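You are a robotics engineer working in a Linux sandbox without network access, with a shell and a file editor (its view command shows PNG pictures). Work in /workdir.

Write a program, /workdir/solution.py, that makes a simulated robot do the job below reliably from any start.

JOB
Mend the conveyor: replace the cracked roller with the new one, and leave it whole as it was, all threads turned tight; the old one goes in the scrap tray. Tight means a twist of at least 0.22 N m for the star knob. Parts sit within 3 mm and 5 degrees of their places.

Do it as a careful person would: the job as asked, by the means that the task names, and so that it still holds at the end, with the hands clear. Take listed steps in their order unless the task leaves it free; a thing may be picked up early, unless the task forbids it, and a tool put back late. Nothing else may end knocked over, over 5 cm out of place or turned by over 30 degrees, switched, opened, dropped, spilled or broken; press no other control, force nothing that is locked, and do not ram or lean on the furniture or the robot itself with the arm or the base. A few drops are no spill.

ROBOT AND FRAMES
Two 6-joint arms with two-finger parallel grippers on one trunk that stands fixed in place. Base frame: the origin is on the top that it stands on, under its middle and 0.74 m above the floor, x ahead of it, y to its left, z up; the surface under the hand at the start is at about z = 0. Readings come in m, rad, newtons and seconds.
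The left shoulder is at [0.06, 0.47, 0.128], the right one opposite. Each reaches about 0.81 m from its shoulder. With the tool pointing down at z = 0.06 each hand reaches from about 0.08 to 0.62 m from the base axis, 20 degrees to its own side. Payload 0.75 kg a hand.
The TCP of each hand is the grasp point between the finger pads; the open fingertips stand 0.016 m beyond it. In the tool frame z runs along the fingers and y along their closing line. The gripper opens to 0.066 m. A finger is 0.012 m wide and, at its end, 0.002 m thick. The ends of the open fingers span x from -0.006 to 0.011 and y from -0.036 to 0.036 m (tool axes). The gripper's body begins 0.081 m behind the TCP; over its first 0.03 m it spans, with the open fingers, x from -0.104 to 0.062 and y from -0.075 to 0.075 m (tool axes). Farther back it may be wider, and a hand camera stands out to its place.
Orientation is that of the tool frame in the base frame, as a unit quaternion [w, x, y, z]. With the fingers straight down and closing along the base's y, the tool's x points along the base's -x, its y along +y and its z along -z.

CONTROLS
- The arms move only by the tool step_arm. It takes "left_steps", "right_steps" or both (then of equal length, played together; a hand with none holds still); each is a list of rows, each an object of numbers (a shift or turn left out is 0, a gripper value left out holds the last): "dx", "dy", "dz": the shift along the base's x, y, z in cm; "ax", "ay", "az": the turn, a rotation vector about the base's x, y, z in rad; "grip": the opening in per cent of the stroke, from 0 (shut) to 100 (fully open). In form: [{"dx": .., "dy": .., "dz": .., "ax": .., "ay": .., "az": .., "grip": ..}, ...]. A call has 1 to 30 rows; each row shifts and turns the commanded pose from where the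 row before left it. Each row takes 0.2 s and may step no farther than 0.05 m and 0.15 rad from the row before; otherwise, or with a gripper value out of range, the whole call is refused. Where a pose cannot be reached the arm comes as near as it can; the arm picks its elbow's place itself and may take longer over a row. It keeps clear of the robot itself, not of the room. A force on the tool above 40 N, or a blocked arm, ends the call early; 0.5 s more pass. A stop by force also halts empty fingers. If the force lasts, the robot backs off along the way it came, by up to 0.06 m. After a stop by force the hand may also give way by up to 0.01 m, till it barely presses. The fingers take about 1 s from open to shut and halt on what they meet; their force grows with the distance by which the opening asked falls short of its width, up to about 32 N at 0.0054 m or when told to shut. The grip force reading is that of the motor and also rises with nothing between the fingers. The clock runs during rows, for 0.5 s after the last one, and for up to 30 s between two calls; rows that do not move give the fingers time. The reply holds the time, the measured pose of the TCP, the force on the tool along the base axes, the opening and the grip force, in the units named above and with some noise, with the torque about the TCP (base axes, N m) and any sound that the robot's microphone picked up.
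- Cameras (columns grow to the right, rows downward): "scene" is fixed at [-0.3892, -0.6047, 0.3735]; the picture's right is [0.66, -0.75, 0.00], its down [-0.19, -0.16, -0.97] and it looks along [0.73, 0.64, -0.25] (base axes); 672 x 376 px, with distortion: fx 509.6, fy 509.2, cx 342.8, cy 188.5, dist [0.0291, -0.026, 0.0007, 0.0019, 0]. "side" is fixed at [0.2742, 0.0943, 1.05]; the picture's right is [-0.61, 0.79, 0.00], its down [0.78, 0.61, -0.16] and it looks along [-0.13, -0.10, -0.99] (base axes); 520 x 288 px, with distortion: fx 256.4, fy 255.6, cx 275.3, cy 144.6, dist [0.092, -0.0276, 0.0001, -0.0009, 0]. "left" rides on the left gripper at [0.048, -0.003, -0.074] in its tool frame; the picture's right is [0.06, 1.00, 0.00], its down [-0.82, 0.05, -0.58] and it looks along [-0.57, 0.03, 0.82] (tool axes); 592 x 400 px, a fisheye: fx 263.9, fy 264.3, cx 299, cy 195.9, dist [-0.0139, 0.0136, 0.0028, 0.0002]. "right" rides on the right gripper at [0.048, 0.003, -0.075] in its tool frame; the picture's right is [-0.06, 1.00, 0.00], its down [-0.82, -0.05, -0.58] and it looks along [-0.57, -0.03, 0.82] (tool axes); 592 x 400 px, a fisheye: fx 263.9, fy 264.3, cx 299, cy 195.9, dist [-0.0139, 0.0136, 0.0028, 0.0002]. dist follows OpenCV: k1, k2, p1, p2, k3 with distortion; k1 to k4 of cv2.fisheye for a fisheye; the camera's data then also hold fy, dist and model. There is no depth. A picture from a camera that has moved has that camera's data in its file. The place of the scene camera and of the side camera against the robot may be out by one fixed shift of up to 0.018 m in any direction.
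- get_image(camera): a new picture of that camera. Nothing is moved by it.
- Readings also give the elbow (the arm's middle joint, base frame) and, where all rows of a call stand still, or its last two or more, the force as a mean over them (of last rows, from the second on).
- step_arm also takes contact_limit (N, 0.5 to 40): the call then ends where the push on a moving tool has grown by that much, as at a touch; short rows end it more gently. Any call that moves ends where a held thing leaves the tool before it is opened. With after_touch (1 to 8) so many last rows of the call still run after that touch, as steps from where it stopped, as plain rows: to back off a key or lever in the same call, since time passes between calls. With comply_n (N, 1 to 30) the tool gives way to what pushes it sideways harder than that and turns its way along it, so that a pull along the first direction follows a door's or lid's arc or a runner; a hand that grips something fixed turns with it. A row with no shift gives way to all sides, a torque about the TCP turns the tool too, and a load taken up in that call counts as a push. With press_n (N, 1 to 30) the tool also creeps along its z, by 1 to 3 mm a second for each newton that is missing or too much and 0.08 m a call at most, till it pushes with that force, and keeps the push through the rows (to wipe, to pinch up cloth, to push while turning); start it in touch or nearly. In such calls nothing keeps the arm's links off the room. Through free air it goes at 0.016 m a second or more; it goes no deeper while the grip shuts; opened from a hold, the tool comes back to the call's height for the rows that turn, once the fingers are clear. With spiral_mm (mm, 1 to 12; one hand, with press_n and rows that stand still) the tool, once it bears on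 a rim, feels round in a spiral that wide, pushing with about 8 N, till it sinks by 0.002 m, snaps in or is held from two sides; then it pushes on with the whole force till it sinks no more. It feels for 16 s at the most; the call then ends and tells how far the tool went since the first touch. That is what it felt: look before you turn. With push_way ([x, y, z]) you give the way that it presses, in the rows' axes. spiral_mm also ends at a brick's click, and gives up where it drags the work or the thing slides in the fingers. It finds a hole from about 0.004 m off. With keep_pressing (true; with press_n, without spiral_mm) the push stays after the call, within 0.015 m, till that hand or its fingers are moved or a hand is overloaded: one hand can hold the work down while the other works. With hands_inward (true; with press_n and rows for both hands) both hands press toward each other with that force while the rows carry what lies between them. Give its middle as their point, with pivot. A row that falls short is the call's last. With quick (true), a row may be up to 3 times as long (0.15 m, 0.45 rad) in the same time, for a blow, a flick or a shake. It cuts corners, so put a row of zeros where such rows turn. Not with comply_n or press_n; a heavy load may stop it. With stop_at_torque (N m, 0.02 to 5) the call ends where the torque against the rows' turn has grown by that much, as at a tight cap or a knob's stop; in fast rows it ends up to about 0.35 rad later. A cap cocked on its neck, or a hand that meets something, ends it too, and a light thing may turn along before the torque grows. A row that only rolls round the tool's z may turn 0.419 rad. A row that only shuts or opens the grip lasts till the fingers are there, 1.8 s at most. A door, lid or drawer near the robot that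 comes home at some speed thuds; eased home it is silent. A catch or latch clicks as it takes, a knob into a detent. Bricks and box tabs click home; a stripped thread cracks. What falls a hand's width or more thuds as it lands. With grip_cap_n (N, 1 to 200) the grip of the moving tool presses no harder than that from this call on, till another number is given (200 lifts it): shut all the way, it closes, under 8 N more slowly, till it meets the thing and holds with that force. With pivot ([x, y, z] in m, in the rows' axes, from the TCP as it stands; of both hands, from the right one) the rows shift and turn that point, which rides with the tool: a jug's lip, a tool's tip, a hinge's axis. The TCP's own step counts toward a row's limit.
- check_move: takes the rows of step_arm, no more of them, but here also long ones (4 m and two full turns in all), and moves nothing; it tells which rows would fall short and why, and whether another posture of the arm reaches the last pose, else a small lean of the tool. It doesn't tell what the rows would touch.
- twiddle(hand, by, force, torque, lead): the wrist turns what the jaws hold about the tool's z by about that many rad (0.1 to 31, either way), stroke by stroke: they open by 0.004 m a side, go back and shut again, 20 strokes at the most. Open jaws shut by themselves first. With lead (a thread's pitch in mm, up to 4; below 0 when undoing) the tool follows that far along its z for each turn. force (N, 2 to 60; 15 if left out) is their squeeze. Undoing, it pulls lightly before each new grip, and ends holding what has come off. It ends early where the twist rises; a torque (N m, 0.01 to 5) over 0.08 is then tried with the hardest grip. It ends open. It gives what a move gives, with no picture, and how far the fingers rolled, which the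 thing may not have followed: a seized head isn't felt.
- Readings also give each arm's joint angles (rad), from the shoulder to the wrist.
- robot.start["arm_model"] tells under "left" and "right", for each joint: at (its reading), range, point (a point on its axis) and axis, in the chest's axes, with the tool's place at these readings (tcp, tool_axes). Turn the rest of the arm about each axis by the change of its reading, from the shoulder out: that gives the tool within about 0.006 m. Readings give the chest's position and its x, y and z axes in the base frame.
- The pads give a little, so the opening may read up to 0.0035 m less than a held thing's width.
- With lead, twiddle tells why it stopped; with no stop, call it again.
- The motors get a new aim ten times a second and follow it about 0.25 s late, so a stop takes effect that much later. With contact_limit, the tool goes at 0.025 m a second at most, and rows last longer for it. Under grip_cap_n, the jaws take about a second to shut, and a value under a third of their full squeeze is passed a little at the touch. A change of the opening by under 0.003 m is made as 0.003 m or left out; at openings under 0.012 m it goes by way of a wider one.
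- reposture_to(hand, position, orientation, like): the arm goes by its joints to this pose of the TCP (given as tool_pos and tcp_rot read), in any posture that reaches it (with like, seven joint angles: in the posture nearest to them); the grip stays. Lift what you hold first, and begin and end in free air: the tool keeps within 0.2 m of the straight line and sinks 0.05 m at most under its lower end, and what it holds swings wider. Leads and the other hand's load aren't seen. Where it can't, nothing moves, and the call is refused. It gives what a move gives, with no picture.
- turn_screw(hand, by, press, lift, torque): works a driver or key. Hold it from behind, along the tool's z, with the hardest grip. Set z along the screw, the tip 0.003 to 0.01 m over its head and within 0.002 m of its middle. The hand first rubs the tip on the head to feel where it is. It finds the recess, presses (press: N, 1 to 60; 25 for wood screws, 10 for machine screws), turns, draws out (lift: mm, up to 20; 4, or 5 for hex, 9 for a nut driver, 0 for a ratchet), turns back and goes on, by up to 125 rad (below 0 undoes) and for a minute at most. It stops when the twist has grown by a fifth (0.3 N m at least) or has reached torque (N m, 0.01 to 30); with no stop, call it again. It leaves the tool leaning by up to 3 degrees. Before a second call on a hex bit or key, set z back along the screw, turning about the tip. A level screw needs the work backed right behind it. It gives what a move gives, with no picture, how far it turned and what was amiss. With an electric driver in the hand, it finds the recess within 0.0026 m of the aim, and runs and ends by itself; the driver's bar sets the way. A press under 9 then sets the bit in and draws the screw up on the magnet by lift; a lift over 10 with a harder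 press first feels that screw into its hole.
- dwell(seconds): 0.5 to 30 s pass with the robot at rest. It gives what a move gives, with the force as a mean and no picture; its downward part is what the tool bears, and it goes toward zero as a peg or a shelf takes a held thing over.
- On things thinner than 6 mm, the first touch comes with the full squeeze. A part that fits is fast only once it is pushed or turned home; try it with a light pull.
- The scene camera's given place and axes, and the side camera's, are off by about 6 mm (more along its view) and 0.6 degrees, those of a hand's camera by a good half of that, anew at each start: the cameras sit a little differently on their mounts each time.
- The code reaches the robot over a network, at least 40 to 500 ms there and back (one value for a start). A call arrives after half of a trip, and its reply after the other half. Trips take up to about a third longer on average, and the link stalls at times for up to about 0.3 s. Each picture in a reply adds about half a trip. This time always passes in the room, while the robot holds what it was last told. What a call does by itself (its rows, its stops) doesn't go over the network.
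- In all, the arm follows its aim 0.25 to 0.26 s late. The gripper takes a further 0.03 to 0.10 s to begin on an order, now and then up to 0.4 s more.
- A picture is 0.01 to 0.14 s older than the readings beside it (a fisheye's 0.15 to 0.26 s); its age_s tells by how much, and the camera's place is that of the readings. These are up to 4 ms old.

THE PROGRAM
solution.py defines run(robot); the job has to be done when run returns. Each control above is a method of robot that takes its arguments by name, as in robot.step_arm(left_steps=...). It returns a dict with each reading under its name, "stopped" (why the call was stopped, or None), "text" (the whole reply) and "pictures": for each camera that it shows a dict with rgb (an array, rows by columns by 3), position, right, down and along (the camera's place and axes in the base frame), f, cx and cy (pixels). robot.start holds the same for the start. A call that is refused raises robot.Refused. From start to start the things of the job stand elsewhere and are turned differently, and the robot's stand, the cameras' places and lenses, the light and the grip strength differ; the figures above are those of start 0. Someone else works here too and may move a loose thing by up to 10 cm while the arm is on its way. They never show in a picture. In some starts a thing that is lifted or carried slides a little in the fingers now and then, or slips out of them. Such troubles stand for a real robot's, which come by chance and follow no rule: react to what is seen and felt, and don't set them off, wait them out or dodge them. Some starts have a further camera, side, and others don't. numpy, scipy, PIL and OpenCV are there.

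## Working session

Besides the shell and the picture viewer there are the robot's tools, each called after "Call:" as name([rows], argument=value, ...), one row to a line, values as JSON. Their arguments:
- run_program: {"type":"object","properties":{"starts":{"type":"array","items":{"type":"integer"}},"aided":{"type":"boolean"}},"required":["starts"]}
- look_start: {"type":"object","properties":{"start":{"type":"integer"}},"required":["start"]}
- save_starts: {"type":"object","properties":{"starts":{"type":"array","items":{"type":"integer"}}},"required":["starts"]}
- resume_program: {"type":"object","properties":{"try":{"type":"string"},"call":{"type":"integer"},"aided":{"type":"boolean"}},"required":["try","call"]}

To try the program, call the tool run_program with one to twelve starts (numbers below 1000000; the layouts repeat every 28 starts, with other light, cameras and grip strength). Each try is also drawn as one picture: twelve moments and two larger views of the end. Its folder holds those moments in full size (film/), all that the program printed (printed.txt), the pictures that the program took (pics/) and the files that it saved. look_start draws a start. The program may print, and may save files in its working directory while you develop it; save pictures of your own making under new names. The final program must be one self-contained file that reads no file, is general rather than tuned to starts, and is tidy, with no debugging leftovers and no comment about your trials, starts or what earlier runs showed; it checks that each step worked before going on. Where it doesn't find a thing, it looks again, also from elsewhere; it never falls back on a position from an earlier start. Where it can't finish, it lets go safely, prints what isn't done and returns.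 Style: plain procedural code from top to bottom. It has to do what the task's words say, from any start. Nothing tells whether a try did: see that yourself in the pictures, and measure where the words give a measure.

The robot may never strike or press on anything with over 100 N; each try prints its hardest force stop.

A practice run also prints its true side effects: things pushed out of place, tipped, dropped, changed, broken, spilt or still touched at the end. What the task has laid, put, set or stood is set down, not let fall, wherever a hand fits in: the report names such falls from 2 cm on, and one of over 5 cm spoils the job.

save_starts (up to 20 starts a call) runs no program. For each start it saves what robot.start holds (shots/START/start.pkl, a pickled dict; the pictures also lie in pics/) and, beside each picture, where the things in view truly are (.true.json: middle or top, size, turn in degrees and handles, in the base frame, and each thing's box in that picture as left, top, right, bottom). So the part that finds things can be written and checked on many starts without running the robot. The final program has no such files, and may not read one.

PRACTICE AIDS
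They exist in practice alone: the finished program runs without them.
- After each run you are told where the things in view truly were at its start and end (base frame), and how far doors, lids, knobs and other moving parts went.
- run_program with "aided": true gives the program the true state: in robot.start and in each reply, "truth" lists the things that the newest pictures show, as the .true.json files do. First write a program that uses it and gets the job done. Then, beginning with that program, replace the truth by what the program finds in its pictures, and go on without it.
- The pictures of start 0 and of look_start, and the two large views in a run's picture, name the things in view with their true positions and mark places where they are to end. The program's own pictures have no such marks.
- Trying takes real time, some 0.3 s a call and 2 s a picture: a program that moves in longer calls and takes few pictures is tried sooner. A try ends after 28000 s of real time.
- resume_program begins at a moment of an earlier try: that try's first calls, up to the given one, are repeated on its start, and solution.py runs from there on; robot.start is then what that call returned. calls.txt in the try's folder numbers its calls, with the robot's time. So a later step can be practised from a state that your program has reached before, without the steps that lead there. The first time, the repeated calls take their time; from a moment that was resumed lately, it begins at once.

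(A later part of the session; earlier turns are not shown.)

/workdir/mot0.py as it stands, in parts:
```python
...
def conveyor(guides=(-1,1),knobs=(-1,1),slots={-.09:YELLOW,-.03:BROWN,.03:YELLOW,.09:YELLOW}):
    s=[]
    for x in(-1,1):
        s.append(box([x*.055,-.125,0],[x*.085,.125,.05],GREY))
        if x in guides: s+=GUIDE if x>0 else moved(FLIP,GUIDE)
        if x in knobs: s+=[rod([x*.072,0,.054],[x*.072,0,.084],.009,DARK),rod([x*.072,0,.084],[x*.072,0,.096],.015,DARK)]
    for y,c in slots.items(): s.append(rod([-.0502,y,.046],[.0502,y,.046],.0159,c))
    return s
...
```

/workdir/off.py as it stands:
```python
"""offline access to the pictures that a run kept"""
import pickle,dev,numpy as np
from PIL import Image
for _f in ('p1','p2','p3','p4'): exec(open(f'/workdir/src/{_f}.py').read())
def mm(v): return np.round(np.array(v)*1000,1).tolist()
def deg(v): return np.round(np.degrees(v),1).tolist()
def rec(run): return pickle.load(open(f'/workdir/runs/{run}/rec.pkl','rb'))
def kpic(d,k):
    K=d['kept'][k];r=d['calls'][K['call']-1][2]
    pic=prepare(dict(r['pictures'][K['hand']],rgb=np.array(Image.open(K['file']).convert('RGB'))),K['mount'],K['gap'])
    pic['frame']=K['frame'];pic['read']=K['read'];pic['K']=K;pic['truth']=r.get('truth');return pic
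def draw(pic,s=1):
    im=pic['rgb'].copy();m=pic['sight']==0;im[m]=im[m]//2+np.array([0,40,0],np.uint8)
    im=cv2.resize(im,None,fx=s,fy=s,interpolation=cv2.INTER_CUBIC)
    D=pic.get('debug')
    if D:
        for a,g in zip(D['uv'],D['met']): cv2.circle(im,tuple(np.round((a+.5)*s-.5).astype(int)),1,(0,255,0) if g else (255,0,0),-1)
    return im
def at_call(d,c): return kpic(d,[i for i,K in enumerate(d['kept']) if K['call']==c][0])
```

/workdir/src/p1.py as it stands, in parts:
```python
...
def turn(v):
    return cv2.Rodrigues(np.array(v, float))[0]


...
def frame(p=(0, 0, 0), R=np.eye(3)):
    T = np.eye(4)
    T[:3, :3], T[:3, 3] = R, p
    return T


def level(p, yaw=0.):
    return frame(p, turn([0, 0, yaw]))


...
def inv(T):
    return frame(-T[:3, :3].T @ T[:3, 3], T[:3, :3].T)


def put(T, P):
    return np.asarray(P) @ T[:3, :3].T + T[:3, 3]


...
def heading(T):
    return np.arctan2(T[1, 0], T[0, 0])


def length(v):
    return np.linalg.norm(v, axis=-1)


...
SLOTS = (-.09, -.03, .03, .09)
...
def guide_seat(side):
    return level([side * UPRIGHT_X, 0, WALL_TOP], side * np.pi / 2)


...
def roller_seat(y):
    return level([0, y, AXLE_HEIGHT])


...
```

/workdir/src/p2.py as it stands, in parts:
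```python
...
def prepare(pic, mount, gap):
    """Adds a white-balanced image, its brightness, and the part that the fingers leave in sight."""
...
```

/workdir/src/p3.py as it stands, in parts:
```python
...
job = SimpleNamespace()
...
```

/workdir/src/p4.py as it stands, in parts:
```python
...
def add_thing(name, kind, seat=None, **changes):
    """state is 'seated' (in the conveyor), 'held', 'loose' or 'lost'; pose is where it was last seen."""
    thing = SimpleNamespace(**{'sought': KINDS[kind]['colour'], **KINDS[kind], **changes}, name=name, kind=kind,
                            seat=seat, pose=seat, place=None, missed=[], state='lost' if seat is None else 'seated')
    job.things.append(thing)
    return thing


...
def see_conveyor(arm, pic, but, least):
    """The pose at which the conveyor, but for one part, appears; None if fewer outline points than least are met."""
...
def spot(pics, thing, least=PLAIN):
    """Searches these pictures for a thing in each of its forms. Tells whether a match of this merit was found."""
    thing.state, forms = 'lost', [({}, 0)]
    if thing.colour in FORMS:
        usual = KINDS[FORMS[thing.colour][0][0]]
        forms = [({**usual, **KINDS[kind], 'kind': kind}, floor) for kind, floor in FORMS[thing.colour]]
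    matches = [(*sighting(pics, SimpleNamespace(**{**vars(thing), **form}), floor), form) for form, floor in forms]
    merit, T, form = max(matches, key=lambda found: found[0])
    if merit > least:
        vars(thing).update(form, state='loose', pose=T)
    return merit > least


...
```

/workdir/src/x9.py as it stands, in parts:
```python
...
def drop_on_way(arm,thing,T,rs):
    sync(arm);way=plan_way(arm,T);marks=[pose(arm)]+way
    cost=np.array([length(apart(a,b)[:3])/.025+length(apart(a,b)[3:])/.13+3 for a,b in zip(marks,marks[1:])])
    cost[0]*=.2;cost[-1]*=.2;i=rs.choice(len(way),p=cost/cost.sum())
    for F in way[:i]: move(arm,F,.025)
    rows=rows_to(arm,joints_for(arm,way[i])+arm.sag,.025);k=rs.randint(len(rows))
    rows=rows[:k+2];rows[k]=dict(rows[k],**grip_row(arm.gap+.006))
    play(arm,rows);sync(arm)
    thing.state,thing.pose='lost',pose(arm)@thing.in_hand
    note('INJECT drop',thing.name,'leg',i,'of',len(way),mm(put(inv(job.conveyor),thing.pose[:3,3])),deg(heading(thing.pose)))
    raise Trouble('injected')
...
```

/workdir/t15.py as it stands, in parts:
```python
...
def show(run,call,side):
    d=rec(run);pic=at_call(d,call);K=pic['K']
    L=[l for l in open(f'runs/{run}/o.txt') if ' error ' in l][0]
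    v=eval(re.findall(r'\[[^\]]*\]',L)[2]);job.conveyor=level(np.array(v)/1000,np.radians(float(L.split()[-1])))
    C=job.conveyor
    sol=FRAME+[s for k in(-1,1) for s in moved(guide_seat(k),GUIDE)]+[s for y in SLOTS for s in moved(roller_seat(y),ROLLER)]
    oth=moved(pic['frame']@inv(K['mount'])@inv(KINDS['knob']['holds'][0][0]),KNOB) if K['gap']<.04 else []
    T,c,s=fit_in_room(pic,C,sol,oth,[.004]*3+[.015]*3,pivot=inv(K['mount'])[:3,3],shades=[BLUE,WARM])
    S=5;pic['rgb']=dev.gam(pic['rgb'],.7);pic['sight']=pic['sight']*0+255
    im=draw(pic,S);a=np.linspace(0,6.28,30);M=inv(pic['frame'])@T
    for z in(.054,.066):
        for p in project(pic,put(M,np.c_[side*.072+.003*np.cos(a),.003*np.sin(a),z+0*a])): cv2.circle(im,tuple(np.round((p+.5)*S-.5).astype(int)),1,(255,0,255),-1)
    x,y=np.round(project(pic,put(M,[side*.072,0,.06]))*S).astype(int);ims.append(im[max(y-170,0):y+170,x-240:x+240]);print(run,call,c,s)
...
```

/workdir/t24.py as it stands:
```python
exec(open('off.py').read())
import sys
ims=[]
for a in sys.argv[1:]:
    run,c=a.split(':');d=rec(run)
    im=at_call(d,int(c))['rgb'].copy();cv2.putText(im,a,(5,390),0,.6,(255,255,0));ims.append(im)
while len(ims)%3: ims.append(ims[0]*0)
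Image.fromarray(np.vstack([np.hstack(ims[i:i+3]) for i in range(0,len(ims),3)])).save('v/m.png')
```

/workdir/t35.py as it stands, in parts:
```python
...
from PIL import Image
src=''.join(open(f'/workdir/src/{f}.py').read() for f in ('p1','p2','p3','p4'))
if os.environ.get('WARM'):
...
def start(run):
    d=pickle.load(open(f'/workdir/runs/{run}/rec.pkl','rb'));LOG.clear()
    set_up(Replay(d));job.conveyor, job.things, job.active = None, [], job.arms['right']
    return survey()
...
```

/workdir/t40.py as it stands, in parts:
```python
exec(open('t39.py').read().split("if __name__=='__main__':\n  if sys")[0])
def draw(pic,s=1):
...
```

```bash
cd /workdir && awk '$1>=288 && $1<=323' runs/040_start1/o.txt | grep -v spot | cut -c1-190; echo; awk '$1>=266 && $1<=294' runs/040_start4/o.txt | grep -v spot | cut -c1-190
```

```text
290 565.0 choose 4 of 9 cost 0.007 room 117.6 stretch 379.4 lean [0.0, 0.0]
291 565.9 travel right cost 0.0 [[-35.9, -182.4, 103.1], [72.1, -181.1, 170.0]]
293 569.5 locate right 234 0.92 [0.4, -1.7, -0.0] [0.2, -1.7, 1.4] at [-202.6, -54.6, 172.3] roll 1.5
293 569.5 FOUND far guide fallen guide loose [-201.8, -47.5, 0.0] [([-213.6, -43.2, 15.0], 90, None), ([-147.7, -79.4, 13.0], 0, None)]
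293 569.5 choose 1 of 2 cost 0.01 room 14.2 stretch 317.3 lean [0.0, 0.0]
294 595.6 travel right cost 0.0 [[74.2, -181.7, 171.9], [50.8, -173.4, 119.0]]
296 599.0 look far guide 1.0 [1.8, -2.3, 0.4] [-1.1, -1.3, -0.4] False
296 599.0 choose 1 of 2 cost 0.003 room 15.0 stretch 315.5 lean [0.0, 0.0]
298 601.6 travel right cost 0.0 [[50.1, -175.1, 117.0], [52.4, -175.4, 90.0]]
301 603.6 look far guide 0.99 [-0.1, -1.7, -0.0] [-0.3, -0.0, -0.2] False
301 603.6 choose 1 of 2 cost 0.004 room 14.6 stretch 314.0 lean [0.0, 0.0]
302 605.1   settle [-0.1, 0.4, 1.0] [-0.1, -0.0, 0.3] 1
303 607.0   settle [0.4, -0.8, -0.0] [0.1, 0.1, 0.4] 0
303 607.0   settle [0.4, -0.8, -0.0] [0.1, 0.1, 0.4] 0
304 608.1 grasped far guide 3.8 33.3
305 609.7 choose 1 of 2 cost 0.227 room -4.4 stretch 342.4 lean [41.9, -0.0]
306 610.5 travel right cost 0.0 [[50.8, -177.9, 90.0], [28.5, -183.3, 90.0]]
310 614.9 held far guide 112 0.97 [-0.8, -0.1, -0.1] [0.0, -0.4, 0.3]  is [-0.1, -24.1, 33.9]
312 618.6   lower 9.7 [1.8, 1.1, 12.7] [ 2.9 -2.5  6.3]
313 619.8   lower 5.7 [3.0, 2.8, 12.3] [ 4.7  0.7 17. ]
313 619.8 laid far guide 12.3
315 622.8 TROUBLE the far guide had to be righted first
318 627.0 choose 4 of 9 cost 0.007 room 117.7 stretch 379.7 lean [0.0, 0.0]
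319 627.9 travel right cost 0.0 [[-36.9, -182.5, 103.4], [72.8, -180.7, 170.0]]
321 631.5 locate right 234 0.92 [0.1, -2.0, 0.1] [0.2, -1.7, 1.4] at [-202.7, -56.3, 173.2] roll 1.5
321 631.5 FOUND far guide fallen guide loose [-207.9, -46.4, 0.0] [([-219.6, -42.2, 15.0], 90, None), ([-147.7, -79.4, 13.0], 0, None)]
321 631.5 choose 1 of 2 cost 0.013 room 9.5 stretch 318.6 lean [0.0, 0.0]
322 657.1 travel right cost 0.0 [[73.9, -183.3, 173.2], [44.7, -172.4, 119.0]]

266 622.9 locate right 112 0.79 [-8.9, 7.5, 0.9] [2.9, 0.2, -2.1] at [-230.1, -175.4, 167.6] roll 1.9
266 622.9 FOUND near guide fallen guide loose [-232.5, -180.0, 0.0] [([96.7, -311.6, 13.0], 0, None), ([-247.8, -177.3, 15.0], 90, None)]
266 622.9 choose 1 of 2 cost 0.01 room 14.3 stretch 316.7 lean [0.0, 0.0]
267 651.4 travel right cost 0.0 [[-52.1, -197.4, 170.2], [-77.7, -203.0, 119.0]]
269 655.0 look near guide 1.0 [3.0, -1.1, 0.2] [-0.8, -0.7, -0.1] False
269 655.0 choose 1 of 2 cost 0.002 room 17.2 stretch 314.8 lean [0.0, 0.0]
271 658.1 travel right cost 0.0 [[-77.1, -203.8, 116.1], [-74.8, -204.0, 90.0]]
274 660.5 look near guide 1.0 [-0.3, -0.7, 0.1] [-0.7, -0.4, -0.2] False
274 660.5 choose 1 of 2 cost 0.002 room 17.1 stretch 314.5 lean [0.0, 0.0]
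275 662.3   settle [-0.2, 0.5, 0.9] [0.1, 0.1, -0.1] 1
276 664.3   settle [-0.4, 0.3, -0.1] [0.1, 0.1, -0.0] 0
276 664.3   settle [-0.4, 0.3, -0.1] [0.1, 0.1, -0.0] 0
277 665.6 grasped near guide 3.6 32.5
278 667.4 choose 0 of 2 cost 0.293 room -6.1 stretch 396.6 lean [41.9, 0.1]
279 668.3 travel right cost 0.0 [[-75.2, -203.4, 90.0], [-97.6, -200.5, 90.0]]
283 673.2 held near guide 88 1.0 [-0.5, 0.0, 1.5] [-0.0, -0.2, 0.2]  is [-0.8, -24.0, 35.6]
285 677.3   lower 16.3 [0.4, 1.5, 20.2] [ 1.2 -3.4 17.5]
286 678.4   lower 12.3 [0.7, 1.9, 20.2] [ 3.7 -6.4 28. ]
286 678.4 laid near guide 20.2
288 681.5 TROUBLE the near guide had to be righted first
291 686.2 choose 4 of 9 cost 0.007 room 100.5 stretch 380.4 lean [0.0, 0.0]
292 687.2 travel right cost 0.0 [[-170.7, -196.8, 107.2], [-55.5, -198.4, 170.0]]
294 691.0 locate right 108 0.77 [-9.6, 7.0, 0.1] [3.1, 0.3, -2.1] at [-234.1, -178.0, 169.3] roll 1.9
294 691.0 FOUND near guide fallen guide loose [-230.4, -172.9, 0.0] [([96.7, -311.6, 13.0], 0, None), ([-245.7, -172.3, 15.0], 90, None)]
294 691.0 choose 1 of 2 cost 0.01 room 14.4 stretch 322.2 lean [0.0, 0.0]
```

```bash
cd /workdir && grep -n "def take_error" -A42 src/p4.py; grep -n "in seat" runs/040_start*/o.txt | cut -c1-150; python3 - <<'E'
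exec(open('off.py').read())
d=rec('040_start7');K=[K for K in d['kept'] if K['call']==223][0]
for t in d['calls'][222][2]['truth']: print(t)
E
```

```text
264:def take_error(arm, pic, seen_at):
265-    """Corrects the arm's readings so that the conveyor in this picture is where it belongs."""
266-    pic['frame'] = job.conveyor @ inv(seen_at) @ pic['frame']
267-    true = pic['frame'] @ inv(arm.mount)
268-    arm.shift, arm.tilt = true[:3, 3] - pic['read'][:3, 3], turn_of(true[:3, :3] @ pic['read'][:3, :3].T)
269-    pic['frame'] = corrected(arm, pic['read']) @ arm.mount
270-
271-
272-def see_conveyor(arm, pic, but, least):
273-    """The pose at which the conveyor, but for one part, appears; None if fewer outline points than least are met."""
274-    solids = FRAME + moved(inv(job.conveyor), solids_of('seated', but))
275-    others = [s for t in job.things if t.state == 'held' for s in moved(pose(arm) @ t.in_hand, t.solids)]
276-    others += solids_of('loose') + (moved(but.pose, but.solids) if but and but.state == 'seated' else [])
277-    for spread, reaches in (([.004] * 3 + [.015] * 3, NARROW), ([.01] * 3 + [.04] * 3, WIDE)):
278-        T, count, share = fit_in_room(pic, job.conveyor, solids, others, spread, reaches=reaches,
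279-                                      pivot=inv(arm.mount)[:3, 3], shades=[BLUE, WARM])
280-        job.seen = count, round(share, 2)  # DEV
281-        if count >= least and share > .6:
282-            return T
283-        if least == 30: note('locate FAILED', count, round(share, 2))  # DEV
284-    return None
285-
286-
287-def locate_hand(arm, pic, but=None, least=30):
288-    """Corrects the arm's readings by the conveyor. Tells whether enough of it was seen."""
289-    T = see_conveyor(arm, pic, but, least)
290-    if T is not None:
291-        take_error(arm, pic, T)
292-        note('locate', arm.name, *job.seen, mm(arm.shift), deg(arm.tilt), 'at', mm(put(inv(job.conveyor), pose(arm)[:3, 3])), 'roll', round(roll(arm), 1))  # DEV
293-    return T is not None
294-
295-
296-def aligned(arm, pic):
297-    """The picture, placed by the conveyor if that is in view."""
298-    T = see_conveyor(arm, pic, None, 100)
299-    return pic if T is None else dict(pic, frame=job.conveyor @ inv(T) @ pic['frame'])
300-
301-
302-def located_picture(arm, but=None):
303-    """A picture in which the conveyor shows where the hand is; taken from higher up if need be."""
304-    for height in (0, .025, .025):
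305-        if height:
306-            lift(arm, height)
runs/040_start0/o.txt:451:446 946.9 in seat? near guide 0 [0.0, 0.0, 4.0] [0.0, 0.0, 0.0]
runs/040_start0/o.txt:533:528 1092.7 in seat? near guide 0 [0.0, 0.0, 4.0] [0.0, 0.0, 0.0]
runs/040_start2/o.txt:110:144 281.6 in seat? near guide 1.0 [-1.0, 0.1, 0.4] [-0.2, 0.6, 0.1]
runs/040_start2/o.txt:327:342 627.0 in seat? near guide 0 [0.0, 0.0, 4.0] [0.0, 0.0, 0.0]
runs/040_start6/o.txt:312:310 728.4 in seat? far guide 0.68 [-1.5, -0.1, -0.6] [-0.5, 0.1, -0.1]
runs/040_start7/o.txt:443:404 1005.9 in seat? far guide 0.85 [-0.4, -0.0, -0.6] [0.2, 0.2, 0.0]
{'name': 'yellow roller', 'centre': [0.18, 0.17, 0.045], 'size': [0.032, 0.128, 0.032], 'yaw': -90.0, 'tilt': 12, 'foot_top_z': [0.026, 0.064]}
{'name': 'yellow roller', 'centre': [0.18, 0.11, 0.045], 'size': [0.032, 0.128, 0.032], 'yaw': -90.0, 'tilt': 11, 'foot_top_z': [0.027, 0.064]}
{'name': 'new roller', 'centre': [0.253, -0.111, 0.016], 'size': [0.032, 0.128, 0.032], 'yaw': 78.0, 'tilt': 0, 'foot_top_z': [0.0, 0.032]}
{'name': 'yellow roller', 'centre': [0.18, -0.01, 0.045], 'size': [0.032, 0.128, 0.032], 'yaw': -90.0, 'tilt': 11, 'foot_top_z': [0.027, 0.064]}
{'name': 'side guide', 'centre': [-0.029, 0.199, 0.013], 'size': [0.25, 0.03, 0.026], 'yaw': -89.0, 'tilt': 0, 'foot_top_z': [0.0, 0.026]}
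{'name': 'side guide', 'centre': [0.144, 0.079, 0.076], 'size': [0.25, 0.03, 0.026], 'yaw': 88.0, 'tilt': 90, 'foot_top_z': [0.061, 0.091]}
{'name': 'star knob', 'centre': [-0.111, 0.24, 0.021], 'size': [0.032, 0.032, 0.042], 'yaw': -28.0, 'tilt': 0, 'foot_top_z': [0.0, 0.042]}
{'name': 'star knob', 'centre': [-0.109, 0.188, 0.021], 'size': [0.032, 0.032, 0.042], 'yaw': -76.0, 'tilt': 0, 'foot_top_z': [0.0, 0.042]}
{'name': 'cracked roller', 'centre': [0.18, 0.05, 0.045], 'size': [0.032, 0.128, 0.032], 'yaw': -90.0, 'tilt': 11, 'foot_top_z': [0.027, 0.064]}
{'name': 'scrap', 'top': [0.267, 0.385, 0.004], 'size': [0.174, 0.094], 'yaw': -113.0}
{'name': 'leaflet', 'centre': [0.46, -0.017, 0.133], 'size': [0.42, 0.193, 0.265], 'yaw': -94.0, 'tilt': 0, 'foot_top_z': [0.0, 0.265]}
{'name': 'scrap tray', 'centre': [0.267, 0.385, 0.018], 'size': [0.18, 0.1, 0.035], 'yaw': -113.0, 'tilt': 0, 'foot_top_z': [0.0, 0.035]}
```

```bash
cd /workdir && python3 t24.py 040_start0:158 040_start5:145 040_start6:210 040_start6:310 040_start7:223 040_start7:246 040_start2:342 040_start4:465 040_start4:241 2>&1 | tail -3
```

```text
(no output)
```

View /workdir/v/m.png

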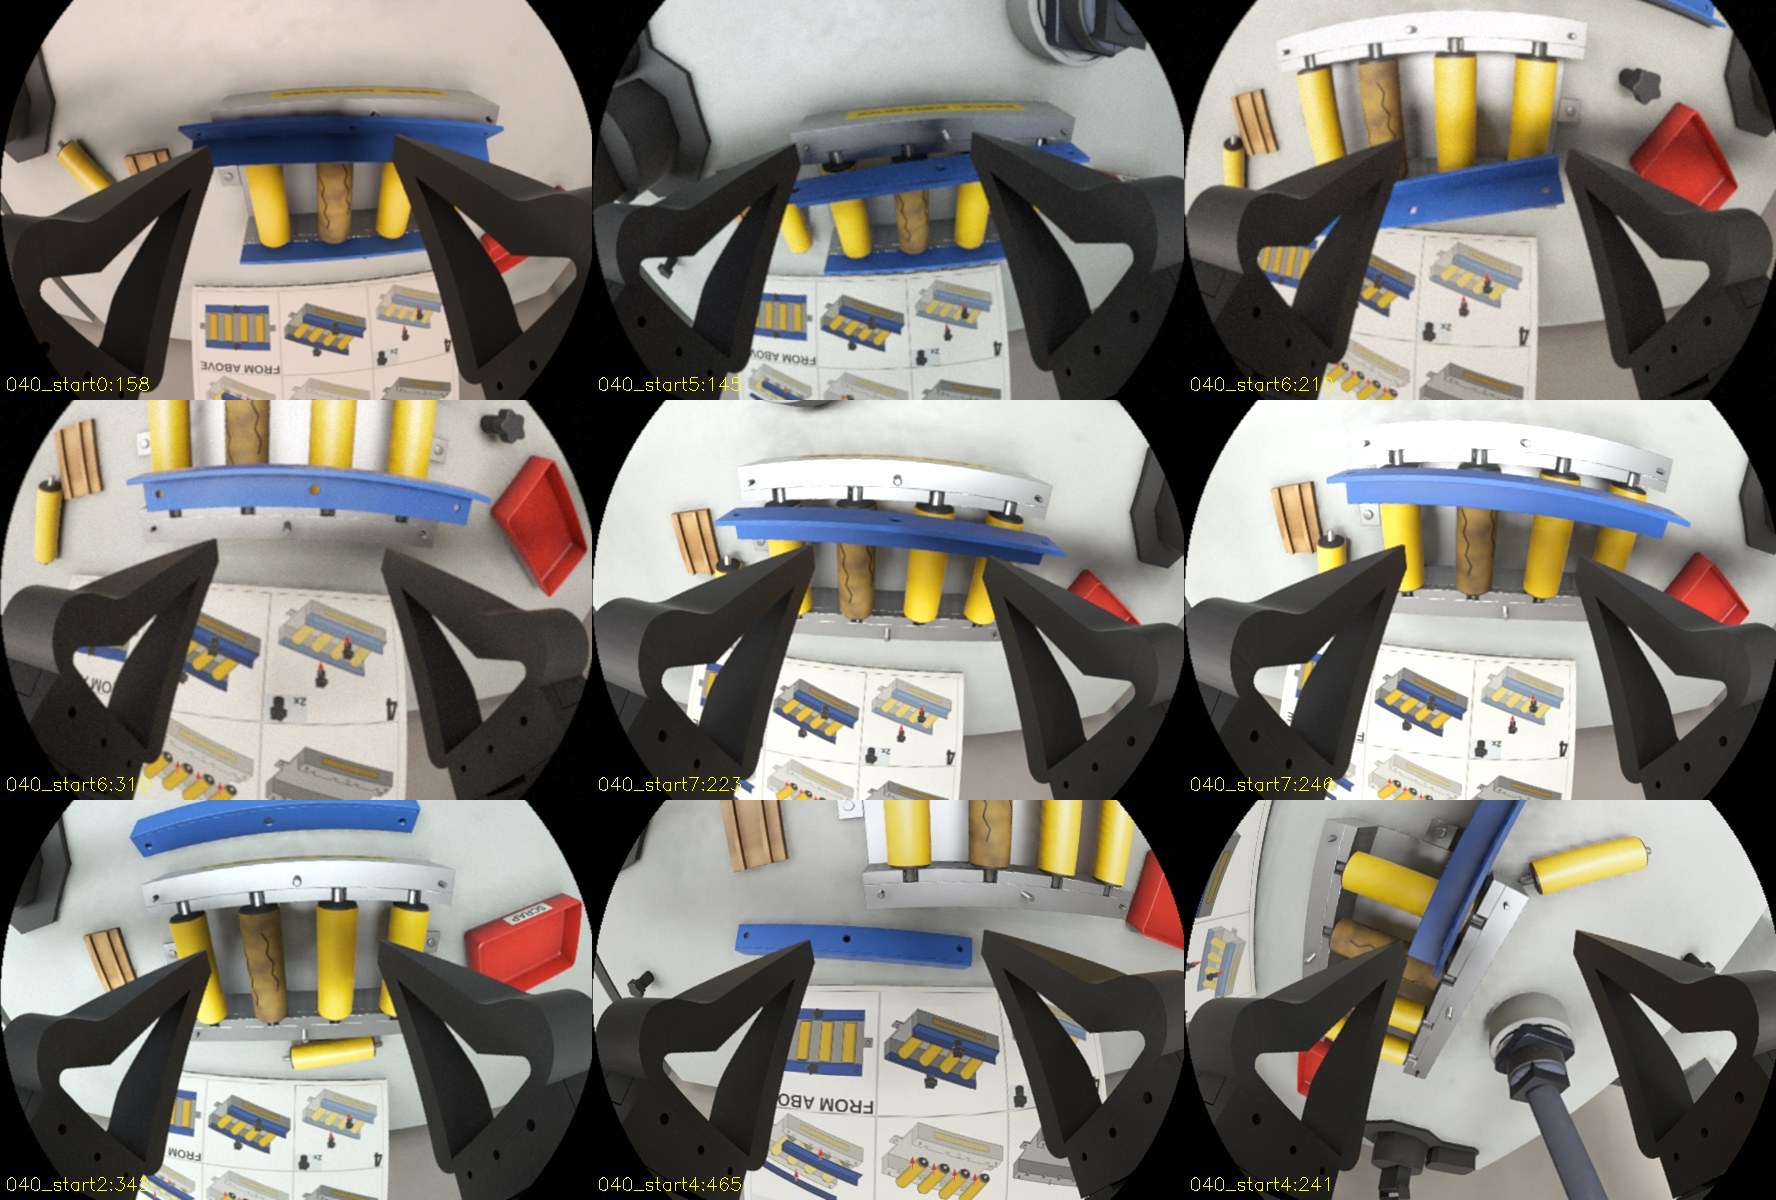

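```bash
cd /workdir && cat > g1.py <<'E'
"""offline cases of lost guides from aided injection runs"""
import sys,glob,pickle,re,time,os,numpy as np
from PIL import Image
exec(''.join(open(f'/workdir/src/{f}.py').read() for f in ('p1','p2','p3','p4')))
LOG=[]
def note(*a): LOG.append(a)
def keep(*a): pass
def mm(v): return np.round(np.array(v)*1000,1).tolist()
def deg(v): return np.round(np.degrees(v),1).tolist()
MID=np.array([0,-.013,.013])
def build(pattern):
    cases=[]
    for run in sorted(glob.glob(f'runs/{pattern}*')):
        d=pickle.load(open(run+'/rec.pkl','rb'));L=open(run+'/o.txt').read().split('\n')
        e=[l for l in L if ' error ' in l][0];m=re.findall(r'\[[^\]]*\]',e);C=level(np.array(eval(m[2]))/1000,np.radians(float(e.split()[-1])))
        last=None;seen=set()
        for i,l in enumerate(L):
            if 'INJECT drop' in l: last=(int(l.split()[0]),np.array(eval(re.findall(r'\[[^\]]*\]',l)[0]))/1000)
            if 'had to be righted' in l and 'NOT REC' not in l: last=(int(l.split()[0]),None)
            if ' FOUND ' in l and last:
                name=' '.join(l.split()[3:5]);Ks=[K for K in d['kept'] if K['call']>last[0]][:3]
                tr=d['calls'][Ks[0]['call']-1][2]['truth'];G=[t for t in tr if t['name']=='side guide']
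                R=[t for t in tr if 'roller' in t['name'] and t['centre'][2]>.04]
                # which is the lost one: not the one that lay still before
                before=[t for t in d['calls'][[K for K in d['kept'] if K['call']<=last[0]][-1]['call']-1][2]['truth'] if t['name']=='side guide']
                found=put(C,np.array(eval(re.findall(r'\[[^\]]*\]',l)[0]))/1000)
                still=[min([length(np.array(g['centre'])-b['centre']) for b in before]+[9]) for g in G]
                k=int(np.argmax(still)) if len(G)==2 else 0
                pics=[]
                for K in Ks:
                    r=d['calls'][K['call']-1][2]
                    if any(length(np.array(t['centre'])-G[k]['centre'])<.002 for t in r['truth'] if t['name']=='side guide'):
                        pics.append((dict(r['pictures'][K['hand']]),K))
                cases.append(dict(run=run[5:],call=Ks[0]['call'],name=name,C=C,truth=tr,target=G[k],other=G[1-k] if len(G)==2 else None,pics=pics,
                                  last=put(C,last[1]) if last[1] is not None else np.array(G[k]['centre'])+[.01,.01,0],start=d['start']['truth']))
                last=None
    return cases
def stage(c):
    """sets job up as the program would know it, in true coordinates; gives the guide and its pictures"""
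    R=[t['centre'] for t in c['start'] if t['name']=='star knob'];mid=np.mean(R,0)*[1,1,0]+[0,.001,0]
    job.conveyor=level(mid);job.things=[];S=job.conveyor@inv(c['C'])
    for y in SLOTS: add_thing('roller','roller',job.conveyor@roller_seat(y))
    for t in c['truth']:
        p=np.array(t.get('centre',[0,0,0]));a=np.radians(t['yaw'])
        if t['name']=='star knob': k=add_thing('knob','knob');k.state,k.pose='loose',level(p*[1,1,0])
        if t['name']=='new roller': k=add_thing('new','roller');k.state,k.pose='loose',level(p,a)
        if t['name']=='scrap tray': k=add_thing('tray','tray');k.state,k.pose='loose',level(p*[1,1,0],a)
    o=c['other']
    if o:
        k=add_thing('other','guide');k.pose=level(o['centre'],np.radians(o['yaw']+180))@frame(R=turn([-np.radians(o['tilt']),0,0]))@frame(-MID)
        k.state='seated' if abs(o['centre'][2]-.063)<.002 else 'loose'
    g=add_thing(c['name'],'guide',job.conveyor@guide_seat(1 if 'far' in c['name'] else -1));g.state='lost';g.pose=level(put(S,c['last']),heading(g.seat))
    pics=[]
    for p,K in c['pics']:
        pic=prepare(dict(p,rgb=np.array(Image.open(K['file']).convert('RGB'))),K['mount'],K['gap'])
        pic['frame'],pic['read']=S@K['frame'],K['read']
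        job.active=SimpleNamespace(mount=K['mount'],name=K['hand'])
        T=see_conveyor(job.active,pic,None,100);pic['located']=T is not None
        pics.append(pic if T is None else dict(pic,frame=job.conveyor@inv(T)@pic['frame']))
    return g,pics
if __name__=='__main__':
    cases=build('040_');pickle.dump(cases,open('gcases.pkl','wb'))
    for i,c in enumerate(cases): print(i,c['run'],c['call'],c['name'],len(c['pics']),mm(put(inv(c['C']),c['target']['centre'])),c['target']['yaw'],c['target']['tilt'],c['target']['foot_top_z'])
E
python3 g1.py
```

```text
0 040_start0 158 near guide 3 [-63.2, -15.3, 73.0] 88.0 50 [0.05, 0.096]
1 040_start0 190 near guide 3 [-172.0, -139.5, 13.0] 89.0 0 [0.0, 0.026]
2 040_start0 212 far guide 3 [-233.9, -152.6, 15.0] -89.0 90 [0.0, 0.03]
3 040_start0 241 far guide 3 [-200.9, -170.6, 15.0] -91.0 90 [0.0, 0.03]
4 040_start0 270 far guide 3 [-213.9, -170.6, 15.0] -89.0 90 [0.0, 0.03]
5 040_start0 299 far guide 3 [-211.9, -171.6, 15.0] -89.0 90 [0.0, 0.03]
6 040_start0 329 far guide 3 [-214.9, -170.6, 15.0] -90.0 90 [0.0, 0.03]
7 040_start0 359 far guide 3 [-213.9, -170.6, 15.0] -90.0 90 [0.0, 0.03]
8 040_start0 389 far guide 3 [-184.9, -170.5, 16.0] -90.0 10 [0.0, 0.031]
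9 040_start0 446 near guide 3 [-148.1, -39.5, 15.0] 78.0 90 [0.0, 0.03]
10 040_start0 478 near guide 3 [-193.0, -139.5, 13.0] 90.0 0 [0.0, 0.026]
11 040_start0 528 near guide 2 [-114.1, -59.4, 13.0] 91.0 0 [0.0, 0.026]
12 040_start1 145 near guide 2 [-110.6, -42.5, 13.0] 90.0 0 [0.0, 0.026]
13 040_start1 204 far guide 3 [-196.6, -29.2, 15.0] -100.0 90 [0.0, 0.03]
14 040_start1 235 far guide 3 [-209.7, -43.2, 15.0] 96.0 90 [0.0, 0.03]
15 040_start1 265 far guide 3 [-217.7, -43.1, 15.0] 91.0 90 [0.0, 0.03]
16 040_start1 293 far guide 3 [-213.7, -43.2, 15.0] 91.0 90 [0.0, 0.03]
17 040_start1 321 far guide 3 [-219.6, -42.1, 15.0] 91.0 90 [0.0, 0.03]
18 040_start1 350 far guide 3 [-213.7, -43.2, 15.0] 89.0 90 [0.0, 0.03]
19 040_start1 379 far guide 3 [-213.6, -42.2, 15.0] 91.0 90 [0.0, 0.03]
20 040_start1 426 near guide 3 [-129.7, -65.4, 13.0] 91.0 0 [0.0, 0.026]
21 040_start1 449 near guide 1 [-130.7, -65.4, 13.0] 91.0 0 [0.0, 0.026]
22 040_start2 144 near guide 3 [68.5, 0.2, 63.0] -90.0 0 [0.05, 0.076]
23 040_start2 186 far guide 2 [11.6, -20.2, 74.0] -90.0 0 [0.061, 0.087]
24 040_start2 209 far guide 3 [-212.0, -71.8, 13.0] -92.0 0 [0.0, 0.026]
25 040_start2 230 near guide 3 [-155.9, -89.4, 13.0] 89.0 0 [0.0, 0.026]
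26 040_start2 252 far guide 3 [-117.2, -49.1, 13.0] -92.0 0 [0.0, 0.026]
27 040_start2 342 near guide 3 [-128.3, -22.2, 3.0] 91.0 140 [-0.017, 0.022]
28 040_start3 147 near guide 3 [-233.5, -123.7, 13.0] 91.0 0 [0.0, 0.026]
29 040_start3 171 far guide 3 [174.8, -464.9, 13.0] -60.0 0 [0.0, 0.026]
30 040_start3 223 near guide 3 [-226.5, -122.7, 13.0] 90.0 0 [0.0, 0.026]
31 040_start3 250 far guide 3 [167.8, -455.9, 13.0] -41.0 0 [0.0, 0.026]
32 040_start3 303 near guide 2 [-52.4, 0.5, 70.0] 90.0 38 [0.05, 0.09]
33 040_start3 330 near guide 3 [-246.5, -131.8, 13.0] 91.0 0 [0.0, 0.026]
34 040_start3 354 far guide 1 [142.9, -465.1, 13.0] -4.0 0 [0.0, 0.026]
35 040_start4 143 near guide 2 [-38.8, -192.2, 43.0] 47.0 20 [0.0, 0.087]
36 040_start4 168 near guide 3 [-247.7, -178.4, 13.0] 88.0 0 [0.0, 0.026]
37 040_start4 187 far guide 3 [95.9, -284.6, 13.0] -90.0 0 [0.0, 0.026]
38 040_start4 238 near guide 3 [-32.7, -175.2, 51.0] 89.0 90 [0.0, 0.102]
39 040_start4 266 near guide 3 [-247.7, -177.4, 15.0] 91.0 90 [0.0, 0.03]
40 040_start4 294 near guide 2 [-245.7, -172.4, 15.0] 93.0 90 [0.0, 0.03]
41 040_start4 323 near guide 3 [-250.4, -80.4, 15.0] 91.0 90 [0.0, 0.03]
42 040_start4 354 near guide 3 [-248.7, -181.4, 15.0] 93.0 90 [0.0, 0.03]
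43 040_start4 383 near guide 3 [-244.7, -173.4, 15.0] 92.0 90 [0.0, 0.03]
44 040_start4 413 near guide 3 [-278.7, -175.3, 13.0] 92.0 0 [0.0, 0.026]
45 040_start4 465 far guide 3 [136.4, -152.8, 3.0] -98.0 140 [-0.017, 0.022]
46 040_start5 145 near guide 3 [-33.0, -8.4, 76.0] 94.0 90 [0.061, 0.091]
47 040_start5 184 near guide 3 [-158.1, -74.4, 15.0] 90.0 90 [0.0, 0.03]
48 040_start5 216 near guide 3 [-167.9, -63.3, 15.0] 92.0 90 [0.0, 0.03]
49 040_start5 247 near guide 3 [-164.9, -63.3, 15.0] 91.0 90 [0.0, 0.03]
50 040_start5 278 near guide 3 [-166.0, -66.3, 15.0] 93.0 90 [0.0, 0.03]
51 040_start5 310 near guide 3 [-162.9, -62.3, 15.0] 91.0 90 [0.0, 0.03]
52 040_start5 360 far guide 3 [-211.1, -73.6, 13.0] -90.0 0 [0.0, 0.026]
53 040_start5 384 far guide 3 [-110.6, -43.2, 15.0] -93.0 90 [0.0, 0.03]
54 040_start5 418 far guide 3 [-225.0, -66.4, 15.0] 91.0 90 [0.0, 0.03]
55 040_start5 452 far guide 3 [-151.0, -67.5, 15.0] 92.0 90 [0.0, 0.03]
56 040_start5 482 far guide 3 [-162.9, -64.3, 15.0] 93.0 90 [0.0, 0.03]
57 040_start5 512 far guide 3 [-161.9, -62.4, 15.0] 93.0 90 [0.0, 0.03]
58 040_start5 540 far guide 3 [-160.9, -65.4, 15.0] 92.0 90 [0.0, 0.03]
59 040_start5 568 far guide 3 [-155.9, -61.5, 15.0] 93.0 90 [0.0, 0.03]
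60 040_start6 147 near guide 2 [-113.9, 118.1, 13.0] 91.0 0 [0.0, 0.026]
61 040_start6 210 far guide 3 [60.5, -5.1, 74.0] -75.0 63 [0.046, 0.102]
62 040_start6 242 far guide 3 [-210.2, 178.0, 15.0] -90.0 90 [0.0, 0.03]
63 040_start6 287 near guide 3 [-137.9, 185.9, 13.0] 91.0 0 [0.0, 0.026]
64 040_start6 310 far guide 3 [38.3, 23.6, 74.0] -90.0 0 [0.061, 0.087]
65 040_start6 416 near guide 3 [-131.8, 155.7, 13.0] 91.0 0 [0.0, 0.026]
66 040_start7 155 near guide 3 [-153.7, 86.5, 13.0] 92.0 0 [0.0, 0.026]
67 040_start7 175 far guide 2 [27.5, 15.8, 74.0] -90.0 0 [0.061, 0.087]
68 040_start7 200 far guide 3 [-210.7, 115.4, 13.0] -89.0 0 [0.0, 0.026]
69 040_start7 223 near guide 3 [-37.5, -4.3, 76.0] 88.0 90 [0.061, 0.091]
70 040_start7 353 far guide 3 [-170.7, 101.5, 13.0] -89.0 0 [0.0, 0.026]
71 040_start7 404 far guide 2 [68.5, -3.1, 63.0] -90.0 0 [0.05, 0.076]
```

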